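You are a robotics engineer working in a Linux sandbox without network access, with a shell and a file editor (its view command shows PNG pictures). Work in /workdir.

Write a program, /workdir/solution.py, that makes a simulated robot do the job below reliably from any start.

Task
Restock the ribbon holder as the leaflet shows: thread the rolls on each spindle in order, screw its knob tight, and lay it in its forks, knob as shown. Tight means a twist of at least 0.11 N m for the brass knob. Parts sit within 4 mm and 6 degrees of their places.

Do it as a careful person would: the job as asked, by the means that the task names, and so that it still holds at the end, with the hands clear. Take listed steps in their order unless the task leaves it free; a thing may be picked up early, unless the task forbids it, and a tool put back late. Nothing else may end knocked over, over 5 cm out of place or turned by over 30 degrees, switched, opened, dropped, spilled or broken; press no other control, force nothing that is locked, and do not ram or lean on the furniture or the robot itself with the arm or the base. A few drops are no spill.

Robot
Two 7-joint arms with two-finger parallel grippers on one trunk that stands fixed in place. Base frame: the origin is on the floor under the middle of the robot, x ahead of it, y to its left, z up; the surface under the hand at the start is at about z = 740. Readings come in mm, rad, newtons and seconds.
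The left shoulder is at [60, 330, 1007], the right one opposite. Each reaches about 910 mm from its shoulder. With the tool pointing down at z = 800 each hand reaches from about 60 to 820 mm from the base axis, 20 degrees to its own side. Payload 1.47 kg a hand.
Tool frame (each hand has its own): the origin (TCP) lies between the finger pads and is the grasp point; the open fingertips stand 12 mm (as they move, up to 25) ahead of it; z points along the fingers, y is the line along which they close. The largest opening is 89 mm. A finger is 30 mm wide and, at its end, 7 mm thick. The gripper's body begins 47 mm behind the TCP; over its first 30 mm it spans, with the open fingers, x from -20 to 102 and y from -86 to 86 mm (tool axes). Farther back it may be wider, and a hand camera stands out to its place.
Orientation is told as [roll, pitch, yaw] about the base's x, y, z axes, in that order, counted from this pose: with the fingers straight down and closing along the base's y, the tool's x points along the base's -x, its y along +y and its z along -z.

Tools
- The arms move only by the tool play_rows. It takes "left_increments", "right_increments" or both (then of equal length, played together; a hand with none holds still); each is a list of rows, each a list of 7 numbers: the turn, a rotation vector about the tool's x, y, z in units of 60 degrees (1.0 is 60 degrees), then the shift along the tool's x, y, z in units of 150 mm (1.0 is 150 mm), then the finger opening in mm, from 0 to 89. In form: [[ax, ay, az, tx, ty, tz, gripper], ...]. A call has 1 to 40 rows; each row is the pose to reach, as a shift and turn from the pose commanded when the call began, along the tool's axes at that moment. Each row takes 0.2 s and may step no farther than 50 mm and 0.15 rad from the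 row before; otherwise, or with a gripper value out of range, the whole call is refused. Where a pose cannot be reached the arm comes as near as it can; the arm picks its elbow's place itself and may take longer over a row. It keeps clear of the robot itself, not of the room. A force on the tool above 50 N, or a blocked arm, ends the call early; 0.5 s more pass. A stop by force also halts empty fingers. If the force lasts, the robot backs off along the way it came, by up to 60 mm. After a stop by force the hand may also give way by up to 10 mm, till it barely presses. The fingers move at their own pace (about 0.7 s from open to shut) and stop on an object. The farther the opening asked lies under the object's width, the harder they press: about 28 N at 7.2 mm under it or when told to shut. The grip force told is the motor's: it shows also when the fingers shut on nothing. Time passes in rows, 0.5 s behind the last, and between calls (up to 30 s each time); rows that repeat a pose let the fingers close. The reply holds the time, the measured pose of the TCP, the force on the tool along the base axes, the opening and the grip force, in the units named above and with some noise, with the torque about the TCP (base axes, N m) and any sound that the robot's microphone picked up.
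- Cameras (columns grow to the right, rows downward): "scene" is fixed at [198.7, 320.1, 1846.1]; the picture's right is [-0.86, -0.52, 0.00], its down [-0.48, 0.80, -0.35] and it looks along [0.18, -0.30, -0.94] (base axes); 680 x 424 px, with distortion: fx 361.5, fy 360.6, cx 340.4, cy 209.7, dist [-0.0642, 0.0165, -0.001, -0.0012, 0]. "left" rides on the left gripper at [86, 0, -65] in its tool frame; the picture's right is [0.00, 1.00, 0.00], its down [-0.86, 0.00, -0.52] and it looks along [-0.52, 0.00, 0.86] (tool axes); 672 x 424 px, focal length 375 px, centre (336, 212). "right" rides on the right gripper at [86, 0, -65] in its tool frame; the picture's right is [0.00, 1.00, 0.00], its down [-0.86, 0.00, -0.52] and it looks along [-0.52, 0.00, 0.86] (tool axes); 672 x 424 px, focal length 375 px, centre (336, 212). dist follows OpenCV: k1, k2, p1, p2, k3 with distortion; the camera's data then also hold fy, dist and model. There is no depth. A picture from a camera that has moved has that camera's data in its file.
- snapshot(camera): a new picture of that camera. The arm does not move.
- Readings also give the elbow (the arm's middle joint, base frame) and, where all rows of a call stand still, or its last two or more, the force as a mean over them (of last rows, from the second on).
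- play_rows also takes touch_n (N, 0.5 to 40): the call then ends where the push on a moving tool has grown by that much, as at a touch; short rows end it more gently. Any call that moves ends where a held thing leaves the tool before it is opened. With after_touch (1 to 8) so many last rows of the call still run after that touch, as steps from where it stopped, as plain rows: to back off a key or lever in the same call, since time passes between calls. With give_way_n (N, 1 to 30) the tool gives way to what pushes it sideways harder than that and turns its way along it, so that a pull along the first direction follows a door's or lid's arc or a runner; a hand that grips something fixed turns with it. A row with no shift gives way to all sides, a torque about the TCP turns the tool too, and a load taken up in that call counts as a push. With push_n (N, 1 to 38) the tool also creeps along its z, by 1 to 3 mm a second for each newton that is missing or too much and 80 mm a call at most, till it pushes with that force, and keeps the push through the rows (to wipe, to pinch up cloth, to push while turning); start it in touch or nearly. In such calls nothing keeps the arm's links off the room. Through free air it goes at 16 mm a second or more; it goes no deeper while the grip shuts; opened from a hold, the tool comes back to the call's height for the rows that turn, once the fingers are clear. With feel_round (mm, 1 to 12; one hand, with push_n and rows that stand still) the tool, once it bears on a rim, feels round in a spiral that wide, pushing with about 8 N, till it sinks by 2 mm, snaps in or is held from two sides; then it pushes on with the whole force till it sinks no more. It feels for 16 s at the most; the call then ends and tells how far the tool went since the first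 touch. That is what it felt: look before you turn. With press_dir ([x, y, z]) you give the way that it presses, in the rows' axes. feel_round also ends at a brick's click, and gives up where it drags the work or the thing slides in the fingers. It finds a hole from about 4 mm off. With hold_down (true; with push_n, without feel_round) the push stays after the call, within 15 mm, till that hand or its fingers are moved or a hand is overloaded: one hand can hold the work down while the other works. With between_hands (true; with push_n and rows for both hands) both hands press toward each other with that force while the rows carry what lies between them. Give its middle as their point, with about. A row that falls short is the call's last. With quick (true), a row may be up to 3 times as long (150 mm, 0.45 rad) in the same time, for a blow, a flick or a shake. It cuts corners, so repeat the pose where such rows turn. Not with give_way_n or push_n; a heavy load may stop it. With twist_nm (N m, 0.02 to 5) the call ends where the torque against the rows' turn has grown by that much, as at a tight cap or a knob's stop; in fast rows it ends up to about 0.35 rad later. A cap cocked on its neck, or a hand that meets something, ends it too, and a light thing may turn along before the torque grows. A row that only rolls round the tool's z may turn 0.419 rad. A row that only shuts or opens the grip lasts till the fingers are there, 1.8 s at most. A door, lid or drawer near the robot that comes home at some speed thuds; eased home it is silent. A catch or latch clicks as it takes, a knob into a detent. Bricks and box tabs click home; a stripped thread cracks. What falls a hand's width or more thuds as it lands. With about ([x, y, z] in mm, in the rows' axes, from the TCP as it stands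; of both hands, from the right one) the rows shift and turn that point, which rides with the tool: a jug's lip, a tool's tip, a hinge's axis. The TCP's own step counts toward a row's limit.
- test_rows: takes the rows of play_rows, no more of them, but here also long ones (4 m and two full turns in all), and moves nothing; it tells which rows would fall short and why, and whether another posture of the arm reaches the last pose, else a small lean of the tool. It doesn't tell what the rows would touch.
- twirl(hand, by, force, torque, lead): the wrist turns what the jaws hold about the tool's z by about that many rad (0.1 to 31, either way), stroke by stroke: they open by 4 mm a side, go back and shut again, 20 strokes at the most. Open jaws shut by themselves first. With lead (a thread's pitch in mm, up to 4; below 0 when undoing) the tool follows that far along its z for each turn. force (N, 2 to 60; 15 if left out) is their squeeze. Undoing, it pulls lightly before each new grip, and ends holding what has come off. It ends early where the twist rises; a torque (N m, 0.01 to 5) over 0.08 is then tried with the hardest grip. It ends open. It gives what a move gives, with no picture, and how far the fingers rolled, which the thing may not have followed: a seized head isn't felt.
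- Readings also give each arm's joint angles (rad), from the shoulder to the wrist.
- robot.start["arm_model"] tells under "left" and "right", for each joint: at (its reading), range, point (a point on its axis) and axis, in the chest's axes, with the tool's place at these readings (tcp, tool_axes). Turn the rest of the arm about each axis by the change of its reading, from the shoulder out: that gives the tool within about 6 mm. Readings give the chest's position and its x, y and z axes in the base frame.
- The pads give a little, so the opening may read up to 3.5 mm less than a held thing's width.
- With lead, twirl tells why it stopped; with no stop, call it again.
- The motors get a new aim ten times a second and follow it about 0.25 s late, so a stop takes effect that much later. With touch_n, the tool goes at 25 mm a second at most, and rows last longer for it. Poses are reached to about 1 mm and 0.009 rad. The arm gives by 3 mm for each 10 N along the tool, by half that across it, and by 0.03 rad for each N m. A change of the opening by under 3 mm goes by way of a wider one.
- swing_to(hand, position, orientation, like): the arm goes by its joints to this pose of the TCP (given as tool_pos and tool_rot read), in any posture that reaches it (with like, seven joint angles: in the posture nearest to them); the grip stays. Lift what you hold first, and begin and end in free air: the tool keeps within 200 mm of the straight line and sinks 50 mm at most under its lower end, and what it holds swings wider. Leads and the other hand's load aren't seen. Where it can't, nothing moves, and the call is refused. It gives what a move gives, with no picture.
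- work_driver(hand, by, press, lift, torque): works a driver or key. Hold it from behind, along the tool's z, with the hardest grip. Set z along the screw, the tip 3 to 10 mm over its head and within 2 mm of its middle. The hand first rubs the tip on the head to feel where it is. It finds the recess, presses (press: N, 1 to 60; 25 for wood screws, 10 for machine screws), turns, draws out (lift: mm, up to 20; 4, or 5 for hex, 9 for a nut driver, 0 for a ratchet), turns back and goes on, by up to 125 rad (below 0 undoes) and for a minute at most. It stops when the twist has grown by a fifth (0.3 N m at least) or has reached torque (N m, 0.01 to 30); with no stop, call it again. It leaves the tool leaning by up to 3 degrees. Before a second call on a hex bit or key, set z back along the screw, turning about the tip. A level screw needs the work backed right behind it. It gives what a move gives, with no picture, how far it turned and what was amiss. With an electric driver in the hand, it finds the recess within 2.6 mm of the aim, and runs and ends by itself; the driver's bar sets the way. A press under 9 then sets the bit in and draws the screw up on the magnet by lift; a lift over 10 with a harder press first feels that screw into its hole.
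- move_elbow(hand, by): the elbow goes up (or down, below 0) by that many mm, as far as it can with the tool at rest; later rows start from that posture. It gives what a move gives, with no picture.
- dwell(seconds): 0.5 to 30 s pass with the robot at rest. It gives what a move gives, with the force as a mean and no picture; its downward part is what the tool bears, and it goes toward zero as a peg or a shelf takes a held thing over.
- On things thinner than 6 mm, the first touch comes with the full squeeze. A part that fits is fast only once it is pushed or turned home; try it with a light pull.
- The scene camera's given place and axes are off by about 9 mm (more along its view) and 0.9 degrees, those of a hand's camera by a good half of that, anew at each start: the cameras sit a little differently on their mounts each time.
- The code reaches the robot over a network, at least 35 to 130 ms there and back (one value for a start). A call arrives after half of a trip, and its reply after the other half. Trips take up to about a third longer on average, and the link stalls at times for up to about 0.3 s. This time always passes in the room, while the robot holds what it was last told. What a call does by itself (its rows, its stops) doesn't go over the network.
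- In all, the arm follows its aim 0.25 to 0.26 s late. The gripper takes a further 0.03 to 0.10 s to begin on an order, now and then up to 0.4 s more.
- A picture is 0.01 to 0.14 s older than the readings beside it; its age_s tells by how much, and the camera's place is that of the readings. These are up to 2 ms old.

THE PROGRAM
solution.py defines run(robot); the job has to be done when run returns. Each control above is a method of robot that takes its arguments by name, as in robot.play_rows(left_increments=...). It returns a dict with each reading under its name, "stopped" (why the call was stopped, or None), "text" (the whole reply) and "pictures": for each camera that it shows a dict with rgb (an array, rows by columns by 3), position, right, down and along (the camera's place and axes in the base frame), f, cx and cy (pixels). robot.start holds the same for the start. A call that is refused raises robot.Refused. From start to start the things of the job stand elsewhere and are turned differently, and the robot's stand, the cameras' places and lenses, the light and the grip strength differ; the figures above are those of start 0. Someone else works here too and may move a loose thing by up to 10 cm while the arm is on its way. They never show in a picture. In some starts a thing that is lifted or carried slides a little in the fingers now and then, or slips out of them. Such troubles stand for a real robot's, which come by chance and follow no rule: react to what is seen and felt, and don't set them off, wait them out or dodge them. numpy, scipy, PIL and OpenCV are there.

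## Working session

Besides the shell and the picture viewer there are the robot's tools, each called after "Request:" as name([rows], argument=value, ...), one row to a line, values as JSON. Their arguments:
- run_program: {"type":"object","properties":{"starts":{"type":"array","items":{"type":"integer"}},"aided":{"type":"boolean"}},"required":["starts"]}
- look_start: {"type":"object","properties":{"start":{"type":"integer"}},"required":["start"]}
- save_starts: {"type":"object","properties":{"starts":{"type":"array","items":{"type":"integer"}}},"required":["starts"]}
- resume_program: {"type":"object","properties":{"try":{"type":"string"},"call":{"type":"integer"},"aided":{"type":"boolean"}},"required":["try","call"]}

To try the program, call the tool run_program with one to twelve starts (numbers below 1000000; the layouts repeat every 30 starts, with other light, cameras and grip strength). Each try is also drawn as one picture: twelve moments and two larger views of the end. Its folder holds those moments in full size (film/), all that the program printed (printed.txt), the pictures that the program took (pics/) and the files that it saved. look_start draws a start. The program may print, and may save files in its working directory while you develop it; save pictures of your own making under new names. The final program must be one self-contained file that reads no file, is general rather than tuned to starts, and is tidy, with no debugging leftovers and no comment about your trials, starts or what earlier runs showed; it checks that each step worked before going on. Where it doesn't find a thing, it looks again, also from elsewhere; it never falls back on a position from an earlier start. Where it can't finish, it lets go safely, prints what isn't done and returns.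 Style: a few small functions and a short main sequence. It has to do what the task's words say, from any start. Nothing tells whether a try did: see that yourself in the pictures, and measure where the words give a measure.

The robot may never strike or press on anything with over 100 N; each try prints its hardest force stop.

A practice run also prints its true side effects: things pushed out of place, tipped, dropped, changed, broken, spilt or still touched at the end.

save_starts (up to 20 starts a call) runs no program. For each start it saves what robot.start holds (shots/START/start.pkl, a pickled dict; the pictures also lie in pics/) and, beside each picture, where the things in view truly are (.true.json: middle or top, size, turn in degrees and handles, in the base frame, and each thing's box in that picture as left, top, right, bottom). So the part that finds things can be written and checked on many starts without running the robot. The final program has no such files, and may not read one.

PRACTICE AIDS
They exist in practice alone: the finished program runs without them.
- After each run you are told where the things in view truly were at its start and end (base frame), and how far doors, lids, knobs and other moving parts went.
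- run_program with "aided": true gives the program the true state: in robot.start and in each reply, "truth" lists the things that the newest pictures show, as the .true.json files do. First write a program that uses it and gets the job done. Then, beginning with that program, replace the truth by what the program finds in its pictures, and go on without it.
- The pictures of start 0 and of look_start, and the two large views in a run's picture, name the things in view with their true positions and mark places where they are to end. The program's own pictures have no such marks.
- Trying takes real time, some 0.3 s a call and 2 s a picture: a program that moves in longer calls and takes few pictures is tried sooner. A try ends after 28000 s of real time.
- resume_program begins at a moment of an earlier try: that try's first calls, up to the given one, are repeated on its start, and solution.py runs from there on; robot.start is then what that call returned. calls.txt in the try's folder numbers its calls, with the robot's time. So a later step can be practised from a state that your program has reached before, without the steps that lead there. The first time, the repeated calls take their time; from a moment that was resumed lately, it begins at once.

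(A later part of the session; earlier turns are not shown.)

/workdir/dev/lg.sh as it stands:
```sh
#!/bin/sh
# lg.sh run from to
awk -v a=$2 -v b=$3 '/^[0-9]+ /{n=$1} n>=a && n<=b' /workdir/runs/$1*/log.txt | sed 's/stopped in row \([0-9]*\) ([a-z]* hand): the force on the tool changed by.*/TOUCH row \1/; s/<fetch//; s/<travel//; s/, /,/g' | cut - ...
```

```bash
cd /workdir && dev/lg.sh 021_start71 24 78 150 | grep -v "snapshot\|settle"; dev/lg.sh 021_start73 182 212 230
```

```text
    trace [-7.7 -2.1  0.   0.   0.   0. ] 0.89 at [520.3  19.9 740. ]
    trace [-5.3 -2.4  0.   0.   0.   0.2] 0.31 at [537.7  19.6 740. ]
    trace [1.9 2.7 0.  0.  0.  0.8] 0.16 at [537.4  37.7 740. ]
    trace [ -0.2 -15.    0.    0.    0.   -0. ] 0.89 at [520.3  20.  740. ]
    trace [ 7.3 -2.1  0.   0.   0.   0. ] 0.89 at [520.3  19.9 740. ]
    trace [-0.2 10.9  0.   0.   0.   0. ] 0.89 at [520.3  19.9 740. ]
    trace [ 2.2 10.5  0.   0.   0.   0.2] 0.31 at [537.7  19.5 740. ]
    locate knob True (array([580. ,-51.7,756.5]),array([0.,0.,1.]))
    locate knob True (array([ 383. ,-135.6, 756.5]),array([0.,0.,1.]))
    locate spindle True (array([ 663.4,-147.3, 831.5]),array([0.,0.,1.]))
    locate spindle True (array([ 836.1,-463.6, 831.5]),array([0.,0.,1.]))
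    plan_fetch knob right tilt 0 polar [ 590.    28.2 -224.6    0.     0.   -18.2] stretch 514 stopover None
25 t76 r fly<confirm<set_aside 25 [573.1,-6.0,984.3] F [0.0,-0.5,-0.2] gap 47.8 q [0.5,0.5,0.1,1.4,-0.0,1.3,0.4] ez 1243 
27 t78 r fly<confirm<set_aside 6 [587.5,-95.5,985.3] F [1.0,-0.1,0.4] gap 47.8 q [0.4,0.4,0.0,1.5,-0.0,1.3,0.2] ez 1261 
    locate knob True (array([580.1,-52.7,756.5]),array([0.,0.,1.]))
29 t81 r fly<take<set_aside 8 [579.2,-55.0,838.6] F [0.1,0.8,-0.2] gap 47.8 q [0.5,0.5,-0.0,1.7,-0.0,0.9,0.3] ez 1230 
30 t84 r move<take<set_aside 7 [580.7,-51.2,782.4] F [-0.1,0.1,1.1] gap 47.8 q [0.5,0.6,0.0,1.7,-0.0,0.8,0.3] ez 1211 
    trace [-2.5 -0.   0.   0.   0.  -0. ] 0.29 at [577.6 -53.1 740. ]
35 t90 r grip<take<set_aside 2 [580.3,-51.8,784.6] F [-1.5,-0.8,4.0] gap 31.7 q [0.5,0.6,0.0,1.7,0.0,0.8,0.3] ez 1212 
36 t91 r move<take<set_aside 5 [581.0,-53.1,808.6] F [0.9,0.2,-0.8] gap 31.7 q [0.5,0.6,0.0,1.7,0.0,0.8,0.3] ez 1220 
37 t96 r fly<put_down<set_aside 19 [719.2,-191.0,810.5] F [-0.2,-0.1,0.4] gap 30.9 q [0.3,0.9,-0.1,1.2,0.1,1.1,0.7] ez 1152 
38 t98 r move<put_down<set_aside 11 [721.5,-190.4,787.9] F [-0.2,-1.1,0.8] gap 30.9 q [0.3,0.9,-0.1,1.2,0.1,1.0,0.7] ez 1142 TOUCH row 10
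39 t100 r grip<release<put_down<set_aside 2 [720.9,-191.2,787.9] F [0.0,-0.6,0.1] gap 45.9 q [0.3,0.9,-0.1,1.2,0.1,1.0,0.7] ez 1142 
40 t101 r move<release<put_down<set_aside 4 [721.0,-192.5,858.6] F [0.5,0.6,0.0] gap 45.9 q [0.3,0.8,-0.1,1.1,0.1,1.2,0.7] ez 1167 
    plan_fetch spindle right tilt 0 polar [ 630.6   16.9 -122.2    0.     0.   -36.9] stretch 568 stopover None
41 t104 r fly<confirm<seat_spindle 9 [675.1,-106.0,983.7] F [-0.2,0.5,0.0] gap 55.6 q [0.4,0.7,-0.1,1.0,0.1,1.4,0.7] ez 1195 
43 t106 r fly<confirm<seat_spindle 6 [645.2,-189.5,984.3] F [-0.3,0.1,-0.1] gap 55.6 q [0.3,0.5,-0.1,1.4,0.0,1.3,0.6] ez 1248 
    locate spindle True (array([ 664.3,-147.2, 831.5]),array([0.,0.,1.]))
    best_trace spindle [ -0.7  -0.1   0.    0.    0.  -27.6] 0.82 at [ 663.7 -147.3  740. ]
45 t108 r fly<take<seat_spindle 5 [664.0,-147.1,971.3] F [0.7,0.2,-0.2] gap 55.6 q [0.3,0.6,-0.1,1.2,0.0,1.3,0.6] ez 1224 
46 t112 r move<take<seat_spindle 10 [664.6,-148.3,883.8] F [0.3,-0.5,0.5] gap 55.6 q [0.3,0.6,-0.1,1.4,0.0,1.1,0.6] ez 1213 
47 t114 r grip<take<seat_spindle 2 [664.5,-148.2,883.8] F [-0.4,-0.3,0.2] gap 12.7 q [0.3,0.6,-0.1,1.4,0.0,1.1,0.6] ez 1213 
    trace [-0.6 -0.4  0.   0.   0.  -0. ] 0.73 at [ 663.  -147.4  740. ]
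49 t115 r move<take<seat_spindle 5 [664.2,-147.3,909.4] F [-0.2,1.1,-1.7] gap 12.7 q [0.3,0.6,-0.1,1.4,0.0,1.2,0.6] ez 1219 
50 t119 r fly<seat_spindle 14 [520.2,73.0,930.3] F [0.2,0.2,-2.3] gap 12.7 q [0.6,0.5,0.1,1.5,-0.1,1.2,0.6] ez 1234 
51 t120 r move<insert_hex<seat_spindle 2 [520.2,61.3,930.0] F [-0.4,-0.7,-2.0] gap 12.7 q [0.6,0.5,0.1,1.5,-0.1,1.2,0.6] ez 1242 
52 t123 r move<insert_hex<seat_spindle 15 [523.4,63.6,898.9] F [-0.1,-0.3,0.9] gap 12.7 q [0.6,0.5,0.1,1.5,-0.1,1.1,0.6] ez 1233 TOUCH row 15
53 t125 r insert_hex<seat_spindle 3 [521.8,52.5,908.1] F [-0.3,1.1,-1.6] gap 12.7 q [0.5,0.4,0.1,1.7,0.1,0.9,0.4] ez 1256 
54 t128 r move<insert_hex<seat_spindle 11 [522.2,52.4,896.4] F [-0.3,-0.4,-0.4] gap 12.7 q [0.5,0.4,0.1,1.7,0.1,0.9,0.4] ez 1254 TOUCH row 11
55 t132 r insert_hex<seat_spindle 16 [522.0,74.0,893.0] F [0.2,0.8,-1.1] gap 12.7 q [0.6,0.6,0.1,1.5,-0.1,1.1,0.6] ez 1227 
56 t134 r move<insert_hex<seat_spindle 6 [522.3,75.4,887.9] F [-0.4,0.1,-0.2] gap 12.7 q [0.6,0.6,0.1,1.5,-0.1,1.1,0.6] ez 1228 TOUCH row 6
57 t135 r grip<release<seat_spindle 2 [522.3,75.4,887.8] F [-0.2,-0.2,0.4] gap 54.0 q [0.6,0.6,0.1,1.5,-0.1,1.1,0.6] ez 1228 
58 t137 r move<release<seat_spindle 5 [523.6,73.8,982.1] F [0.4,-0.6,0.2] gap 54.0 q [0.6,0.5,0.1,1.3,-0.1,1.3,0.6] ez 1240 
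59 t145 r fly<look_at<look_round<stands_in<seat_spindle 36 [231.0,-638.1,1103.3] F [-0.1,0.0,-0.9] gap 54.0 q [-0.3,-0.5,-0.6,2.0,-0.3,1.6,0.1] ez 128
60 t152 l fly<look_at<look_round<stands_in<seat_spindle 30 [448.3,25.0,1017.6] F [0.0,0.6,-0.5] gap 88.9 q [0.3,-0.2,0.5,2.3,-0.4,0.7,1.0] ez 1302 
62 t154 l fly<look_at<look_round<stands_in<seat_spindle 7 [451.2,123.3,1015.7] F [-1.2,-0.5,-0.3] gap 88.9 q [0.4,-0.4,0.2,2.5,-0.3,0.6,0.8] ez 1295 
    stud_contrast 0.38
    stud_contrast 0.66
    plan_fetch spindle right tilt 35 polar [ 776.7   -9.8 -118.1   -0.    -0.6   -0.2] stretch 574 stopover [-105.   164.7]
64 t161 l fly<confirm<seat_spindle 25 [228.2,639.9,1096.8] F [0.0,0.7,0.2] gap 88.9 q [-0.2,-0.6,-0.6,2.1,-0.3,1.6,0.1] ez 1276 
65 t168 r fly<confirm<seat_spindle 29 [832.4,-416.4,982.8] F [-0.4,0.4,0.1] gap 55.9 q [0.1,0.7,-0.3,1.3,0.2,0.6,-0.0] ez 1195 
67 t170 r fly<confirm<seat_spindle 6 [816.1,-508.2,984.5] F [-0.2,-0.4,0.2] gap 55.9 q [-0.1,0.7,-0.2,1.3,0.3,0.6,-0.2] ez 1198 
    locate spindle False (array([ 836.1,-463.6, 831.5]),array([0.,0.,1.]))
69 t172 r fly<look_at<seek<seat_spindle 6 [727.7,-465.3,1020.7] F [0.1,0.4,0.0] gap 55.9 q [-0.1,0.3,-0.2,1.7,0.3,0.6,-0.4] ez 1263 
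71 t174 r fly<look_at<seek<seat_spindle 7 [818.4,-375.9,1016.2] F [-0.9,-0.2,0.0] gap 55.9 q [0.0,0.6,-0.2,1.3,0.2,0.6,-0.2] ez 1218 
73 t176 r fly<look_at<seek<seat_spindle 8 [798.2,-543.6,1012.0] F [-0.8,0.1,0.9] gap 55.9 q [-0.3,0.6,-0.1,1.3,0.4,0.6,-0.6] ez 1217 
    locate spindle False (array([ 836.1,-463.6, 831.5]),array([0.,0.,1.]))
75 t182 r fly<look_at<tour<seek<seat_spindle 26 [229.5,-637.6,1099.9] F [0.3,0.0,-0.3] gap 55.9 q [-0.5,-0.5,-0.4,2.1,-0.2,1.5,-0.0] ez 1289 
76 t188 l fly<look_at<tour<seek<seat_spindle 29 [414.3,65.6,1039.5] F [0.0,0.2,0.2] gap 88.9 q [0.3,-0.3,0.5,2.3,-0.4,1.0,1.3] ez 1296 
78 t191 l fly<look_at<tour<seek<seat_spindle 12 [412.9,267.4,1041.7] F [-0.1,-0.3,0.5] gap 88.9 q [0.3,-0.8,0.0,2.6,-0.4,0.9,0.9] ez 1254 
182 t361 l move<settle<touch<set_on_stud<put_knob_on<screw_knob 2 [573.3,124.7,974.5] F [0.4,-0.1,-1.5] gap 31.3 q [-0.1,0.3,0.5,1.7,-0.2,1.2,-0.2] ez 1269 
183 t362 l move<settle<touch<set_on_stud<put_knob_on<screw_knob 2 [572.3,125.4,974.2] F [0.2,0.2,-0.8] gap 31.3 q [-0.1,0.3,0.5,1.7,-0.2,1.2,-0.2] ez 1273 
184 t363 l move<settle<touch<set_on_stud<put_knob_on<screw_knob 2 [573.5,124.7,973.6] F [-0.5,0.0,-0.8] gap 31.3 q [-0.1,0.3,0.5,1.7,-0.2,1.2,-0.2] ez 1273 
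185 t364 l move<settle<touch<set_on_stud<put_knob_on<screw_knob 2 [573.2,124.9,974.8] F [1.1,-0.2,-0.4] gap 31.3 q [-0.1,0.3,0.5,1.7,-0.2,1.2,-0.2] ez 1272 
186 t366 l move<touch<set_on_stud<put_knob_on<screw_knob 13 [572.7,124.9,969.1] F [0.4,-1.1,-0.5] gap 31.3 q [-0.1,0.3,0.5,1.7,-0.2,1.2,-0.2] ez 1272 TOUCH row 8
187 t367 l move<touch<set_on_stud<put_knob_on<screw_knob 2 [572.8,125.1,973.4] F [0.2,-0.3,-0.5] gap 31.3 q [-0.1,0.3,0.5,1.7,-0.2,1.2,-0.2] ez 1273 
188 t368 l move<touch<set_on_stud<put_knob_on<screw_knob 2 [572.3,126.4,974.1] F [-0.1,0.4,-0.8] gap 31.3 q [-0.1,0.3,0.5,1.7,-0.2,1.2,-0.2] ez 1273 
189 t371 l move<touch<set_on_stud<put_knob_on<screw_knob 13 [572.0,125.5,965.7] F [-0.4,-1.2,-0.2] gap 31.3 q [-0.1,0.3,0.5,1.7,-0.2,1.2,-0.2] ez 1271 TOUCH row 10
190 t434 l screw_knob 0 [571.1,126.7,962.8] F [-0.4,0.2,-0.1] gap 47.6 q [-0.2,0.3,0.6,1.7,-0.2,1.2,-3.1] ez 1269  fingers rolled: 18.675 strokes: 7
191 t495 l screw_knob 0 [571.8,130.1,962.6] F [0.0,0.3,0.7] gap 47.6 q [-0.1,0.3,0.5,1.7,-0.1,1.2,-2.8] ez 1270  fingers rolled: 15.359 strokes: 6
192 t529 l screw_knob 0 [571.0,130.2,963.1] F [0.2,0.0,-0.1] gap 47.6 q [0.3,0.3,0.1,1.7,-0.0,1.2,0.6] ez 1273 the twist at the wrist rose to the torque asked for fingers rolled: 3.752 strokes: 4
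193 t531 l grip<screw_knob 2 [570.9,130.2,963.1] F [-0.4,-0.2,-0.2] gap 49.8 q [0.3,0.3,0.1,1.7,-0.0,1.2,0.6] ez 1273 
194 t532 l move<screw_knob 3 [569.8,129.7,1013.9] F [0.1,0.5,0.7] gap 49.8 q [0.3,0.2,0.1,1.6,-0.0,1.3,0.6] ez 1279 
!!! screw_knob: the knob did not come tight
195 t535 l fly<look_at<look_round<has_knob<screw_knob 10 [508.9,75.4,1067.7] F [-0.3,0.5,0.7] gap 49.8 q [0.4,-0.2,0.2,2.1,-0.3,0.8,0.8] ez 1307 
196 snapshot look<look_at<look_round<has_knob<screw_knob
197 t537 l fly<look_at<look_round<has_knob<screw_knob 7 [508.5,177.4,1065.4] F [-0.8,0.5,-1.2] gap 49.8 q [0.3,-0.4,0.1,2.3,-0.3,0.7,0.6] ez 1299 
198 snapshot look<look_at<look_round<has_knob<screw_knob
    shows knob white True
    shows knob white True
199 t540 l fly<reach_knob<screw_knob 9 [570.8,124.4,1018.0] F [0.4,-0.8,-1.0] gap 48.0 q [0.3,0.3,0.1,1.6,-0.0,1.3,0.4] ez 1278 
200 t543 l move<reach_knob<screw_knob 7 [571.2,125.8,962.6] F [0.4,0.1,0.0] gap 48.0 q [0.3,0.3,0.1,1.7,-0.0,1.2,0.4] ez 1275 
201 t555 l screw_knob 0 [571.2,125.5,963.9] F [0.2,-0.1,-0.4] gap 47.7 q [0.3,0.3,0.1,1.7,-0.0,1.2,0.2] ez 1275 the twist at the wrist rose to the torque asked for fingers rolled: 0.035 strokes: 2
202 t556 l grip<screw_knob 2 [571.3,125.5,963.9] F [0.1,0.1,0.0] gap 49.7 q [0.3,0.3,0.1,1.7,-0.0,1.2,0.2] ez 1275 
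203 t558 l move<screw_knob 3 [571.7,125.1,1013.1] F [0.6,-0.8,-0.2] gap 49.7 q [0.3,0.3,0.1,1.6,-0.0,1.3,0.2] ez 1277 
!!! screw_knob: the knob did not come tight
204 t561 l fly<look_at<look_round<has_knob<screw_knob 12 [507.9,75.8,1066.9] F [0.3,-0.6,0.2] gap 49.7 q [0.4,-0.2,0.2,2.1,-0.4,0.8,0.8] ez 1305 
205 snapshot look<look_at<look_round<has_knob<screw_knob
206 t563 l fly<look_at<look_round<has_knob<screw_knob 7 [507.8,174.2,1067.9] F [0.0,-0.2,1.2] gap 49.7 q [0.4,-0.4,0.0,2.3,-0.3,0.7,0.6] ez 1299 
207 snapshot look<look_at<look_round<has_knob<screw_knob
    shows knob white True
    shows knob white True
208 t566 l fly<reach_knob<screw_knob 9 [568.5,126.9,1018.9] F [0.0,0.4,0.5] gap 47.5 q [0.4,0.2,-0.0,1.6,0.0,1.3,0.4] ez 1280 
209 t569 l move<reach_knob<screw_knob 7 [573.8,124.8,961.7] F [0.1,-0.3,-1.1] gap 47.5 q [0.4,0.3,-0.0,1.7,0.0,1.2,0.4] ez 1275 
210 t570 l move<settle<reach_knob<screw_knob 2 [572.1,126.0,962.5] F [-0.3,0.2,-0.3] gap 47.5 q [0.4,0.3,0.0,1.7,-0.0,1.2,0.4] ez 1275 
211 t571 l move<settle<reach_knob<screw_knob 2 [571.6,125.8,962.3] F [0.1,0.1,0.6] gap 47.5 q [0.4,0.3,0.0,1.7,0.0,1.2,0.4] ez 1274 
212 t583 l screw_knob 0 [571.5,125.3,962.4] F [-0.1,-0.2,0.3] gap 47.5 q [0.4,0.3,0.0,1.7,-0.0,1.2,0.2] ez 1275 the twist at the wrist rose to the torque asked for fingers rolled: 0.035 strokes: 2
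```

```bash
cd /workdir; ls; wc -l src/*; cat build.sh; cat dev/ed.py
```

```text
__pycache__
build.sh
dev
old
pics
runs
shots
solution.py
src
start0
  217 src/a_motion.py
  125 src/b_vision.py
  245 src/c_parts.py
   71 src/d_bench.py
  131 src/e_cell.py
  145 src/f_plan.py
  138 src/g_hand.py
  275 src/h_job.py
 1347 total
#!/bin/sh
cd /workdir; if [ "$1" = final ]; then cat src/*.py > solution.py; else cat src/*.py dev/wrap.py > solution.py; fi
python3 -m py_compile solution.py && (python3 -m pyflakes solution.py 2>/dev/null; true)
def sub(f,a,b):
    f='/workdir/'+f; s=open(f).read(); assert a in s,(f,a); open(f,'w').write(s.replace(a,b))
def cut(f,a,b,new):
    f='/workdir/'+f; s=open(f).read(); i=s.index(a); j=s.index(b,i) if b else len(s); open(f,'w').write(s[:i]+new+s[j:])
A,B,C,D,E,F,G,H=['src/'+n+'.py' for n in 'a_motion b_vision c_parts d_bench e_cell f_plan g_hand h_job'.split()]
W='dev/wrap.py'
```

```bash
cd /workdir; cat src/h_job.py
```

```text
# ---------------------------------------------------------------- the job

class Stack:
    """One spindle's share of the job: its rolls, its socket and its forks, and the parts joined so far."""

    def __init__(self, names, socket_y, forks):
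        self.names, self.socket, self.forks = list(names), np.array([0, socket_y, SOCKET_FLOOR]), np.array(forks)
        self.parts, self.whole = [], None

    def at(self, z):
        return frame(self.socket + z * Z)

    @property
    def top(self):
        return COLLAR + sum(part.height for part in self.parts if part.kind == "roll")

    def add(self, cell, part, z):
        part.pose, part.lost, part.loose = cell.bench @ self.at(z), False, False
        self.parts.append(part)


def stands_in(cell, stack):
    """Whether two pictures show a spindle's stud upright over this socket."""
    tip = stack.socket + TIP * Z
    return all(stud_contrast(view, place(view.arm.bench, tip)) > 0.2 for view in look_round(cell, tip, 190))


def has_roll(view, stack, name):
    """Whether a picture from above shows this roll on the parts joined so far."""
    face = place(view.arm.bench @ stack.at(stack.top + height(name)), circle(19, 0))
    return shows(view, face, name, stack.parts[-1].name)


def has_knob(cell, stack):
    """Whether two pictures show a knob on the stud."""
    head = stack.socket + np.vstack([circle(radius, SHOULDER + 30) for radius in (6, 10, 14)])
    return all(shows(view, place(view.arm.bench, head), "knob", stack.names[-1])
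               for view in look_round(cell, head[0], 220))


def set_aside(cell, part, attempt):
    """Moves a part to bare table, well away from the sockets."""
    places = [goal for goal in free_places(cell, part, part.middle) if norm(goal.pose[:2, 3] / [95, 190]) > 1]
    goal = next((goal for goal in places if plan_grasp(cell, part, part.pose, goal, GRIPS[part.kind][2])), None)
    if goal:
        put_down(cell, fetch(cell, part, goal), goal)


def insert_hex(arm, socket):
    """Feels for the socket's rim, dips one flat of the hex in, slides it to the wall, rights it and lowers it;
    tells whether it sank."""
    lead = max((socket[:3, :3] @ turn(Z, a) @ X for a in range(30, 390, 60)), key=lambda flat: flat @ arm.pose[:3, 1])
    rim = socket[:3, 3] + (BLOCK[1][2] - SOCKET_FLOOR) * Z

    def held(ahead, z, lean):
        tilt = turn(np.cross(Z, lead), lean)
        return frame(rim + lead * (20 + ahead) + z * Z - tilt @ lead * 20, tilt @ socket[:3, :3]) @ inv(arm.in_hand)

    arm.move(shifted(arm.pose, 12 * lead))
    arm.move(held(12, -4, 0), 2.5, touch_n=2)
    arm.in_hand = arm.in_hand @ frame((rim - place(arm.pose, arm.in_hand[:3, 3])) * Z)
    arm.play(line(arm.pose, held(12, 10, 0)) + line(held(12, 10, 0), held(-5, 8, 11), 10))
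    arm.settle(held(-5, 8, 11), arm.in_hand[:3, 3], 1)
    arm.move(held(-5, -6, 11), 1.5, touch_n=2)
    z = (place(arm.pose @ arm.in_hand, socket[:3, :3].T @ lead * 20) - rim)[2]
    arm.play([held(ahead, z, 11) for ahead in np.linspace(-3.5, 2, 5)]
             + [held(2, z, lean) for lean in np.linspace(11, 0, 9)] + [held(2, z - 1.5, 0), held(0, z - 2, 0)])
    arm.move(held(0, -15, 0), 2, touch_n=4)
    return (arm.pose @ arm.in_hand - socket)[2, 3] < 3


def seat_spindle(cell, stack, attempt):
    spindle, goal = cell.nearest("spindle", place(cell.bench, stack.socket)), Goal(stack.at(0), 42)
    if spindle.lost and stands_in(cell, stack):
        return stack.add(cell, spindle, 0)
    arm = fetch(cell, spindle, goal)
    pose = aim(cell, arm, goal, 60)
    travel(cell, arm, shifted(pose, goal.lift * Z))
    if not insert_hex(arm, pose @ arm.in_hand):
        arm.move(shifted(pose, goal.lift * Z), 10)
        raise Mishap("the hex head did not sink into its socket")
    release(arm, 95)
    if not stands_in(cell, stack):
        spindle.lost = spindle.dropped = True
        raise Mishap("the spindle does not stand in its socket")
    stack.add(cell, spindle, 0)


def slide_on(cell, arm, stack, goal):
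    """Lowers the held roll along the spindle as far as the hand has room; tells whether it went on."""
    hover = shifted(aim(cell, arm, goal), goal.lift * Z)
    shaft, boxes = np.vstack(stack.parts[0].solids()), gripper_boxes(opening_for(arm.load))[4:]
    depth = max(d for d in np.linspace(0, goal.lift, 20) if d == 0 or clearance(shifted(hover, -d * Z), boxes, shaft) > 6)
    for offset in [np.zeros(3), *circle(2, 0, 4)]:
        arm.move(shifted(hover, offset))
        arm.settle(shifted(hover, offset), arm.in_hand[:3, 3], 0.8)
        arm.move(shifted(hover, offset - depth * Z), 5, touch_n=4)
        if place(inv(arm.bench @ stack.at(SHOULDER)) @ arm.pose, arm.in_hand[:3, 3])[2] < -8:
            return True
    arm.move(hover)
    return False


def thread_roll(cell, stack, name, attempt):
    roll, low = cell.loose(name)[0], max(stack.top + 1, TIP - 100)
    if roll.dropped and any(has_roll(view, stack, name) for view in look_round(cell, stack.socket + TIP * Z, 190)):
        return stack.add(cell, roll, stack.top)
    goal = Goal(stack.at(low), TIP + 10 - low, stack.parts)
    arm = fetch(cell, roll, goal)
    travel(cell, arm, shifted(aim(cell, arm, goal), goal.lift * Z))
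    check_hold(arm, (9, 9, 3, 0, 0, 0))
    if not slide_on(cell, arm, stack, goal):
        raise Mishap(f"the {name} roll does not go on the spindle")
    release(arm, CLEAR_Z - arm.pose[2, 3])
    if not has_roll(arm.look(), stack, name):
        roll.lost = roll.dropped = True
        raise Mishap(f"the {name} roll is not on the spindle")
    stack.add(cell, roll, stack.top)


def set_on_stud(arm, pose):
    """Feels for the stud's top with the knob's flange, then lowers the knob's hole on it; tells whether it sank."""
    def touch(offset):
        arm.move(shifted(arm.pose, max(pose[2, 3] + 8 - arm.pose[2, 3], 0) * Z))
        arm.move(shifted(pose, offset + 8 * Z))
        arm.settle(shifted(pose, offset + 8 * Z), arm.in_hand[:3, 3], 0.4)
        arm.move(shifted(arm.pose, -12 * Z), 1, touch_n=2.5)
        return arm.pose[2, 3]
    top = touch(8 * pose[:3, 1])
    return any(touch(offset) < top - 1.6 for offset in [np.zeros(3), *circle(1.5, 0, 6), *circle(3, 0, 8)])


def put_knob_on(cell, stack, knob):
    """Sets a knob on the stud; returns the arm that holds it there."""
    goal = Goal(stack.at(TIP - 3), 12, stack.parts)
    arm = fetch(cell, knob, goal)
    travel(cell, arm, arm.within_reach(shifted(aim(cell, arm, goal), 55 * Z)))
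    check_hold(arm, FLAT)
    pose = aim(cell, arm, goal)
    if not set_on_stud(arm, pose):
        arm.move(shifted(pose, 20 * Z))
        raise Mishap("the knob does not go on the stud")
    arm.load = None
    return arm


def reach_knob(cell, stack, knob):
    """Brings open fingers round a knob that is on the stud already; returns that arm."""
    goal = Goal(stack.at(SHOULDER + 3), 12, stack.parts)
    arm, grip = plan_direct(cell, knob, cell.bench @ goal.pose, goal)
    pose = best_spin(arm, knob, arm.bench @ goal.pose, grip, goal.lift, cell.obstacles(*stack.parts))[1]
    arm.opening, arm.in_hand = opening_for(knob), inv(grip)
    travel(cell, arm, approach(arm, knob, pose))
    if not arm.move(pose, 10, touch_n=4):
        raise Mishap("the fingers met something over the knob")
    arm.settle(pose)
    return arm


def screw_knob(cell, stack, attempt):
    knob = cell.nearest("knob", place(cell.bench, stack.socket + TIP * Z))
    arm = (reach_knob if knob.dropped and has_knob(cell, stack) else put_knob_on)(cell, stack, knob)
    for _ in range(4):
        arm.read(arm.robot.twirl(hand=arm.side, by=25, lead=1.25, torque=0.16))
        if arm.stopped:
            break
    knob.pose, knob.dropped = arm.pose @ arm.in_hand, True
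    tight = "torque asked for" in str(arm.stopped) and knob.pose[2, 3] < TABLE + SOCKET_FLOOR + SHOULDER + 3.5
    arm.grip(50)
    arm.move(arm.within_reach(shifted(arm.pose, 50 * Z)), 25)
    if not tight:
        raise Mishap("the knob did not come tight")
    stack.add(cell, knob, SHOULDER)
    stack.whole = Assembly(stack.parts[1:-1], cell.bench @ stack.at(0))
    cell.parts = [part for part in cell.parts if part not in stack.parts] + [stack.whole]


def close_gap(arm, whole):
    """Moves the open hand to the last roll of a spindle in its forks, and slides the rolls toward the hex head."""
    axis = whole.pose[:3, 2]
    pose = shifted(arm.pose, axis * ((place(whole.pose, (SHOULDER - 15) * Z) - arm.pose[:3, 3]) @ axis))
    if not arm.move(pose, 10, touch_n=4) or norm((arm.pose - pose)[:3, 3]) > 6:
        raise Mishap("the fingers did not get to the last roll")
    arm.settle(pose, tolerance=0.8)
    arm.grip(whole.width - 4)
    arm.move(shifted(arm.pose, (1.5 - whole.gap) * axis), 1.5)
    arm.grip(whole.width + 14)
    whole.gap = 0


def lower_into_forks(arm, pose, lift):
    """Lowers the held spindle until it is borne; tells whether that is at the bottom of the forks."""
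    for along in 0, 3, -3:
        hover = shifted(pose, lift * Z + along * (pose @ arm.in_hand)[:3, 2])
        arm.move(hover)
        arm.settle(hover, tolerance=0.8)
        arm.move(shifted(hover, -(lift + 10) * Z), 2, touch_n=6)
        if arm.pose[2, 3] < pose[2, 3] + 8:
            return True
    arm.move(hover)
    return False


def lies_in_forks(cell, stack, goal):
    """Whether pictures show the full spindle at its place; where they show it elsewhere, that is noted."""
    views = look_round(cell, stack.forks, 300, (0 * X, -120 * X))
    wanted, whole = views[0].arm.bench @ goal.pose, stack.whole
    if locate(cell, whole, views, near(cell, whole, 120)):
        ends = np.outer([COLLAR, SHOULDER], Z)
        off = place(whole.pose, ends) - place(wanted, ends)
        return np.all((off > [-7, -8, -22]) & (off < [7, 8, 9]))
    return False


def lay_spindle(cell, stack, attempt):
    whole, goal = stack.whole, Goal(frame(np.add(stack.forks, FORKS_MIDDLE * Y), turn(X, 90)), 30)
    if whole.lost and has_knob(cell, stack):
        whole.pose, whole.lost = cell.bench @ stack.at(0), False
    if whole.lost:
        seek(cell, whole)
    arm, grip = plan_direct(cell, whole, whole.pose, goal)
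    whole.pose = arm.bench @ inv(cell.bench) @ whole.pose
    take(cell, arm, whole, grip)
    if whole.standing:  # lifted by a roll, the spindle sinks until its knob bears on the rolls
        arm.in_hand, whole.gap = arm.in_hand @ frame(-whole.play * Z), whole.play
    travel(cell, arm, shifted(aim(cell, arm, goal, 5), goal.lift * Z))
    check_hold(arm, (2, 2, 9, 0, 0, 0))
    if not lower_into_forks(arm, aim(cell, arm, goal, 5), goal.lift):
        raise Mishap("the spindle does not sink into its forks")
    release(arm, 0)
    if whole.gap:
        close_gap(arm, whole)
    arm.move(shifted(arm.pose, 70 * Z), 25)
    if not lies_in_forks(cell, stack, goal):
        raise Mishap("the spindle does not lie in its forks")
    whole.loose = False


def plan_stacks(cell):
    """The two stacks, each at the socket on the side where its rolls lie."""
    narrow, wide = (np.mean([part.middle[1] for part in cell.parts if part.name in names and not part.lost])
                    for names in (NARROW, WIDE))
    side = SOCKET_Y if narrow > wide else -SOCKET_Y
    return [Stack(NARROW, side, FRONT_FORKS), Stack(WIDE, -side, BACK_FORKS)]


def restock(cell):
    achieve(cell, survey)
    stacks = plan_stacks(cell)
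    for stack in stacks:
        missing = [part for part in cell.loose("spindle") if part.lost]
        if missing and stands_in(cell, stack):
            stack.add(cell, missing[0], 0)
    for knob in cell.loose("knob"):
        if not knob.lost and any(norm(knob.pose[:3, 3] - place(cell.bench, stack.socket)) < 90 for stack in stacks):
            achieve(cell, set_aside, knob)
    for stack in stacks:
        if not stack.parts:
            achieve(cell, seat_spindle, stack)
    for stack in stacks:
        for name in stack.names:
            achieve(cell, thread_roll, stack, name)
        achieve(cell, screw_knob, stack)
        achieve(cell, lay_spindle, stack)


def run(robot):
    cell = Cell(robot)
    try:
        restock(cell)
    except Unfinished as reason:
        print(f"Stopped: {reason}. Not in place:", ", ".join(part.name for part in cell.parts if part.loose))
        let_go(cell)
```

```bash
cd /workdir; cat src/g_hand.py src/f_plan.py
```

```text
# ---------------------------------------------------------------- picking up and putting down

def approach(arm, part, pose):
    """The pose from which the hand closes in on a grasp."""
    if part.kind == "assembly":
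        return pose @ frame(-55 * Z)
    return arm.within_reach(shifted(pose, (85 if part.kind == "spindle" else 55) * Z))


def confirm(cell, arm, part, pose):
    """Looks at a part from over its grasp; tells whether it is still where it was."""
    before, arm.opening, views = part.middle, opening_for(part), []
    stops = [shifted(raised(pose, CLEAR_Z), aside * pose[:3, 1] * [1, 1, 0]) for aside in (-45, 45)]
    for stop in [approach(arm, part, pose)] if part.kind == "roll" and part.standing else stops:
        travel(cell, arm, arm.within_reach(stop))
        views.append(arm.look())
    if not locate(cell, part, views, near(cell, part, 130)):
        return False
    if part.kind == "spindle" and part.standing:
        guesses = [spun(part.pose, yaw) for yaw in range(0, 60, 10)]
        part.pose = best_trace(views, "spindle", guesses, (9, 9, 0, 0, 0, 0.3))[0]
    return norm(part.middle - before) < 15


def take(cell, arm, part, grip):
    """Grasps a part, feeling its way in, and lifts it a little."""
    price, pose = best_spin(arm, part, part.pose, grip, 25, cell.obstacles(part))
    if price == np.inf:
        raise Mishap(f"there is no room round the {part.name}")
    arm.opening, start = opening_for(part), approach(arm, part, pose)
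    travel(cell, arm, start)
    if arm.flipped:
        straighten(cell, arm)
        travel(cell, arm, start)
    part.lost = True
    if not arm.move(pose, 10, touch_n=5):
        arm.move(start, 15)
        raise Mishap(f"the fingers met something over the {part.name}")
    if part.kind == "knob" and part.standing:
        centre, share = trace([arm.look()], pose @ inv(grip), *outline("knob"), FLAT)
        pose = centre @ grip if share > 0.4 else pose
    arm.settle(pose, tolerance=0.6 if part.kind == "knob" else 1.5)
    arm.grip(0)
    if not -5 < arm.gap - part.width < 2:
        arm.grip(opening_for(part))
        arm.move(start, 15)
        raise Mishap(f"the fingers did not close on the {part.name}")
    arm.load, arm.in_hand = part, inv(arm.pose) @ (part.pose if part.kind == "spindle" else pose @ inv(grip))
    if part.kind == "spindle" and part.standing:
        head, share = trace([arm.look()], part.pose, *outline("spindle"), FLAT)
        arm.in_hand = inv(arm.pose) @ (head if share > 0.4 else part.pose)
    arm.move(shifted(arm.pose, 25 * Z), 8)


def check_hold(arm, slack):
    """Measures in a picture how the part sits in the fingers."""
    held = arm.pose @ arm.in_hand
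    guesses = [held @ frame(slide * Z) for slide in ((0, -3, 3, -6, -9, -12) if slack[2] else [0])]
    pose, share = best_trace([arm.look()], arm.load.name, guesses, slack)
    if share < 0.35:
        raise Mishap(f"the {arm.load.name} has shifted in the fingers")
    arm.in_hand = inv(arm.pose) @ pose


def aim(cell, arm, goal, step=10):
    """The tool pose that best brings the held part to a goal."""
    price, pose = best_spin(arm, arm.load, arm.bench @ goal.pose, inv(arm.in_hand), goal.lift,
                            cell.obstacles(*goal.beside), step)
    if price == np.inf:
        raise Mishap(f"the {arm.load.name} can't be put in place as it is held")
    return pose


def release(arm, rise):
    part, arm.load = arm.load, None
    part.pose, part.lost = arm.pose @ arm.in_hand, False
    arm.grip(opening_for(part) - 2)
    arm.move(arm.within_reach(shifted(arm.pose, rise * Z)), 25)


def put_down(cell, arm, goal):
    pose, part = aim(cell, arm, goal), arm.load
    travel(cell, arm, shifted(pose, goal.lift * Z))
    arm.move(shifted(pose, -2 * Z), 3, touch_n=3)
    release(arm, 70)
    part.pose, part.dropped = arm.bench @ goal.pose, False


def fetch(cell, part, goal):
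    """Brings a part into a hand, held so that it can be put at the goal; returns that arm."""
    for _ in range(6):
        if part.lost:
            seek(cell, part)
        arm, grip, pose, stopover = plan_fetch(cell, part, goal)
        if confirm(cell, arm, part, pose):
            take(cell, arm, part, grip)
            if not stopover:
                return arm
            put_down(cell, arm, stopover)
    raise Mishap(f"the {part.name} could not be picked up")


def free_hands(cell):
    """Puts down what a hand still holds, and opens empty fingers."""
    for arm in cell.arms:
        for goal in free_places(cell, arm.load, arm.pose[:3, 3]) if arm.load else []:
            if arm.load and best_spin(arm, arm.load, arm.bench @ goal.pose, inv(arm.in_hand), goal.lift,
                                      cell.obstacles())[0] < np.inf:
                put_down(cell, arm, goal)
        if not arm.load and arm.opening == 0:
            arm.grip(max(arm.gap + 10, 44))


def let_go(cell):
    """Leaves both hands empty and raised, as far as that can be done."""
    try:
        free_hands(cell)
    except Mishap as mishap:
        print("While letting go:", mishap)
    for arm in cell.arms:
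        if not arm.load:
            arm.move(arm.within_reach(raised(arm.pose, CLEAR_Z)), 25)


def achieve(cell, step, *arguments):
    """Repeats a step that checks its own work until it has worked."""
    for arm in cell.arms:
        arm.balks = 0
    for attempt in range(5):
        try:
            if attempt:
                free_hands(cell)
            return step(cell, *arguments, attempt)
        except (Mishap, cell.arms[0].robot.Refused) as mishap:
            print(f"{step.__name__}: {mishap}")
    raise Unfinished(f"{step.__name__} failed again and again")


# ---------------------------------------------------------------- planning

CLEAR_Z = 985  # at this height the fingers pass over a standing spindle
# For each kind of part: the height on it of the fingers' lowest corner, how far the fingertips reach
# past its axis, and the tilts of the hand, best first, with which it can be put in place.
GRIPS = {"roll": (3, 12, (35, 45, 25, 55, 70, 85)), "knob": (18, 8, (0,)), "spindle": (120, 6, (0, 12)),
         "assembly": (83, 16, (80, 90, 72))}
ANY_TILT = (35, 0, 50, 20, 65, 80)


def grip_pose(part, tilt):
    """The tool's pose in the frame of the part that it holds."""
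    low, past, _ = GRIPS[part.kind]
    axes, sine = tool(0, tilt), np.sin(np.radians(tilt))
    return frame([past * sine, 0, low + 15 * sine] - axes[:, 2] * finger_reach(part.width), axes)


def opening_for(part):
    return 56 if part.name == "spindle" else part.width + 16


def clearance(pose, boxes, obstacles):
    local = (obstacles - pose[:3, 3]) @ pose[:3, :3]
    local = local[np.all((local > boxes.min((0, 1)) - 30) & (local < boxes.max((0, 1)) + 30), 1), None]
    outside = np.maximum(np.maximum(boxes[:, 0] - local, local - boxes[:, 1]), 0)
    return norm(outside, axis=-1).min(initial=30)


def cost(arm, pose, lift, boxes, obstacles):
    """How awkward it is to bring the hand down from this lift to a pose; infinite if it can't be done."""
    stretches = [arm.stretch(shifted(pose, z * Z)) for z in (0, lift)]
    _, bearing, _, _, _, roll = arm.polar(pose)
    if max(stretches) > MOST_STRETCH or min(stretches) < 260 or abs(roll) > 150:
        return np.inf
    room = clearance(pose, boxes, obstacles)
    if room < 2 or place(pose, corners(boxes))[..., 2].min() < TABLE + 1:
        return np.inf
    swing = norm(difference(arm.pose, pose)[3:])
    return ((max(max(stretches) - 560, 0) / 35) ** 2 + (max(360 - min(stretches), 0) / 50) ** 2
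            + (12 / room) ** 2 + (roll / 100) ** 4 + (max(-arm.sign * bearing, 0) / 52) ** 8 + 0.1 * swing)


def best_spin(arm, part, pose, grip, lift, obstacles, step=10):
    """The cost and tool pose of the best way round to hold a part that has this pose."""
    boxes = gripper_boxes(opening_for(part))
    options = [spun(pose, spin) @ grip for spin in range(0, 360, step)]
    return min(((cost(arm, option, lift, boxes, obstacles), option) for option in options), key=lambda pair: pair[0])


def plan_grasp(cell, part, start, goal, tilts):
    """The arm, grip and tool pose with which a part is best taken from a pose to a goal, or None."""
    here, there, plans = cell.obstacles(part), cell.obstacles(part, *goal.beside), []
    for arm in cell.arms:
        for rank, tilt in enumerate(tilts):
            grip = grip_pose(part, tilt)
            put = best_spin(arm, part, cell.bench @ goal.pose, grip, goal.lift, there)[0]
            pick, pose = best_spin(arm, part, start, grip, 25, here) if put < np.inf else (np.inf, None)
            if pick < np.inf:
                plans.append((pick + put + 0.6 * rank + 1.2 * arm.parked + 3 * arm.balks, arm, grip, pose))
    return min(plans, key=lambda plan: plan[0])[1:] if plans else None


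class Goal:
    """A part's pose in the bench frame, the lift from which it is lowered there, and the parts that it joins."""

    def __init__(self, pose, lift=25, beside=()):
        self.pose, self.lift, self.beside = pose, lift, beside


def free_places(cell, part, toward):
    """Goals on bare table, the nearest to a point first."""
    spots = filled((FRONT_EDGE + 55, -400, 0), (200, 400, 0), 50)[::2]
    obstacles = place(inv(cell.bench), cell.obstacles(part))[:, :2]
    free = [spot for spot in spots if norm(obstacles - spot[:2], axis=1).min() > 50]
    return [Goal(frame(spot)) for spot in sorted(free, key=lambda spot: norm(place(cell.bench, spot) - toward))]


def plan_direct(cell, part, start, goal):
    """The arm and grip for a part that can't be set down on the way."""
    plan = plan_grasp(cell, part, start, goal, GRIPS[part.kind][2])
    if not plan:
        raise Unfinished(f"no hand can get at the {part.name}")
    return plan[:2]


def plan_fetch(cell, part, goal):
    """A grasp that leads to the goal, or else one that leads to a better place on the table, with that place."""
    tilts = GRIPS[part.kind][2]
    direct = plan_grasp(cell, part, part.pose, goal, tilts)
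    if direct:
        return *direct, None
    for stopover in free_places(cell, part, [400, cell.bench[1, 3] / 2, TABLE])[:20]:
        if plan_grasp(cell, part, cell.bench @ stopover.pose, goal, tilts):
            first = plan_grasp(cell, part, part.pose, stopover, ANY_TILT)
            if first:
                return *first, stopover
    raise Unfinished(f"no hand can get at the {part.name}")


def travel(cell, arm, goal):
    """Takes the hand to a pose, once the other arm is out of the way."""
    for other in cell.arms:
        if other is not arm and not other.parked:
            steer(cell, other, frame([230, other.sign * 640, 1100], tool(other.sign * 50, 0)))
            other.parked = True
    arm.parked = False
    steer(cell, arm, goal)


def steer(cell, arm, goal):
    if arm.askew and not arm.load and norm((goal - arm.pose)[:3, 3]) > 130:
        straighten(cell, arm)
    if not fly(cell, arm, goal):
        arm.balks += 1
        straighten(cell, arm)
        raise Mishap(f"the {arm.side} hand did not get where it was sent")


def straighten(cell, arm):
    """Raises the hand into free air and swings the joints to their plain posture, with the elbow on top."""
    ready = arm.unpolar(400, -15 * arm.sign, 170, 0, 0, 0)
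    fly(cell, arm, ready)
    if arm.pose[2, 3] > ready[2, 3] - 60:
        arm.swing(ready, [0.26, -0.3, 0, 1.6, 0, 1.7, 0])


def fly(cell, arm, goal):
    """Takes the hand up, over everything and down to a pose; tells whether it got there."""
    boxes, obstacles = gripper_boxes(max(arm.gap, 0 if arm.load else arm.opening)), cell.obstacles()
    if arm.load:
        boxes = np.r_[boxes, [(solid.min(0), solid.max(0)) for solid in arm.load.solids(arm.in_hand)]]
    routes = []
    for z in max(arm.pose[2, 3], goal[2, 3]) + np.arange(0, 270, 25):
        up, over = arm.within_reach(raised(arm.pose, z)), arm.within_reach(raised(goal, z))
        across = [arm.within_reach(pose) for pose in arm.arc(up, over, 36)]
        routes.append((min(clearance(pose, boxes, obstacles) for pose in across), up, across))
        if routes[-1][0] > 24:
            break
    _, up, across = max(routes, key=lambda route: route[0])
    poses = [arm.pose]
    for pose in [up, *across, goal, goal]:
        poses += line(poses[-1], pose)
    return arm.play(poses[1:]) and norm(difference(arm.pose, goal) * [1, 1, 1, 100, 100, 100]) < 12
```

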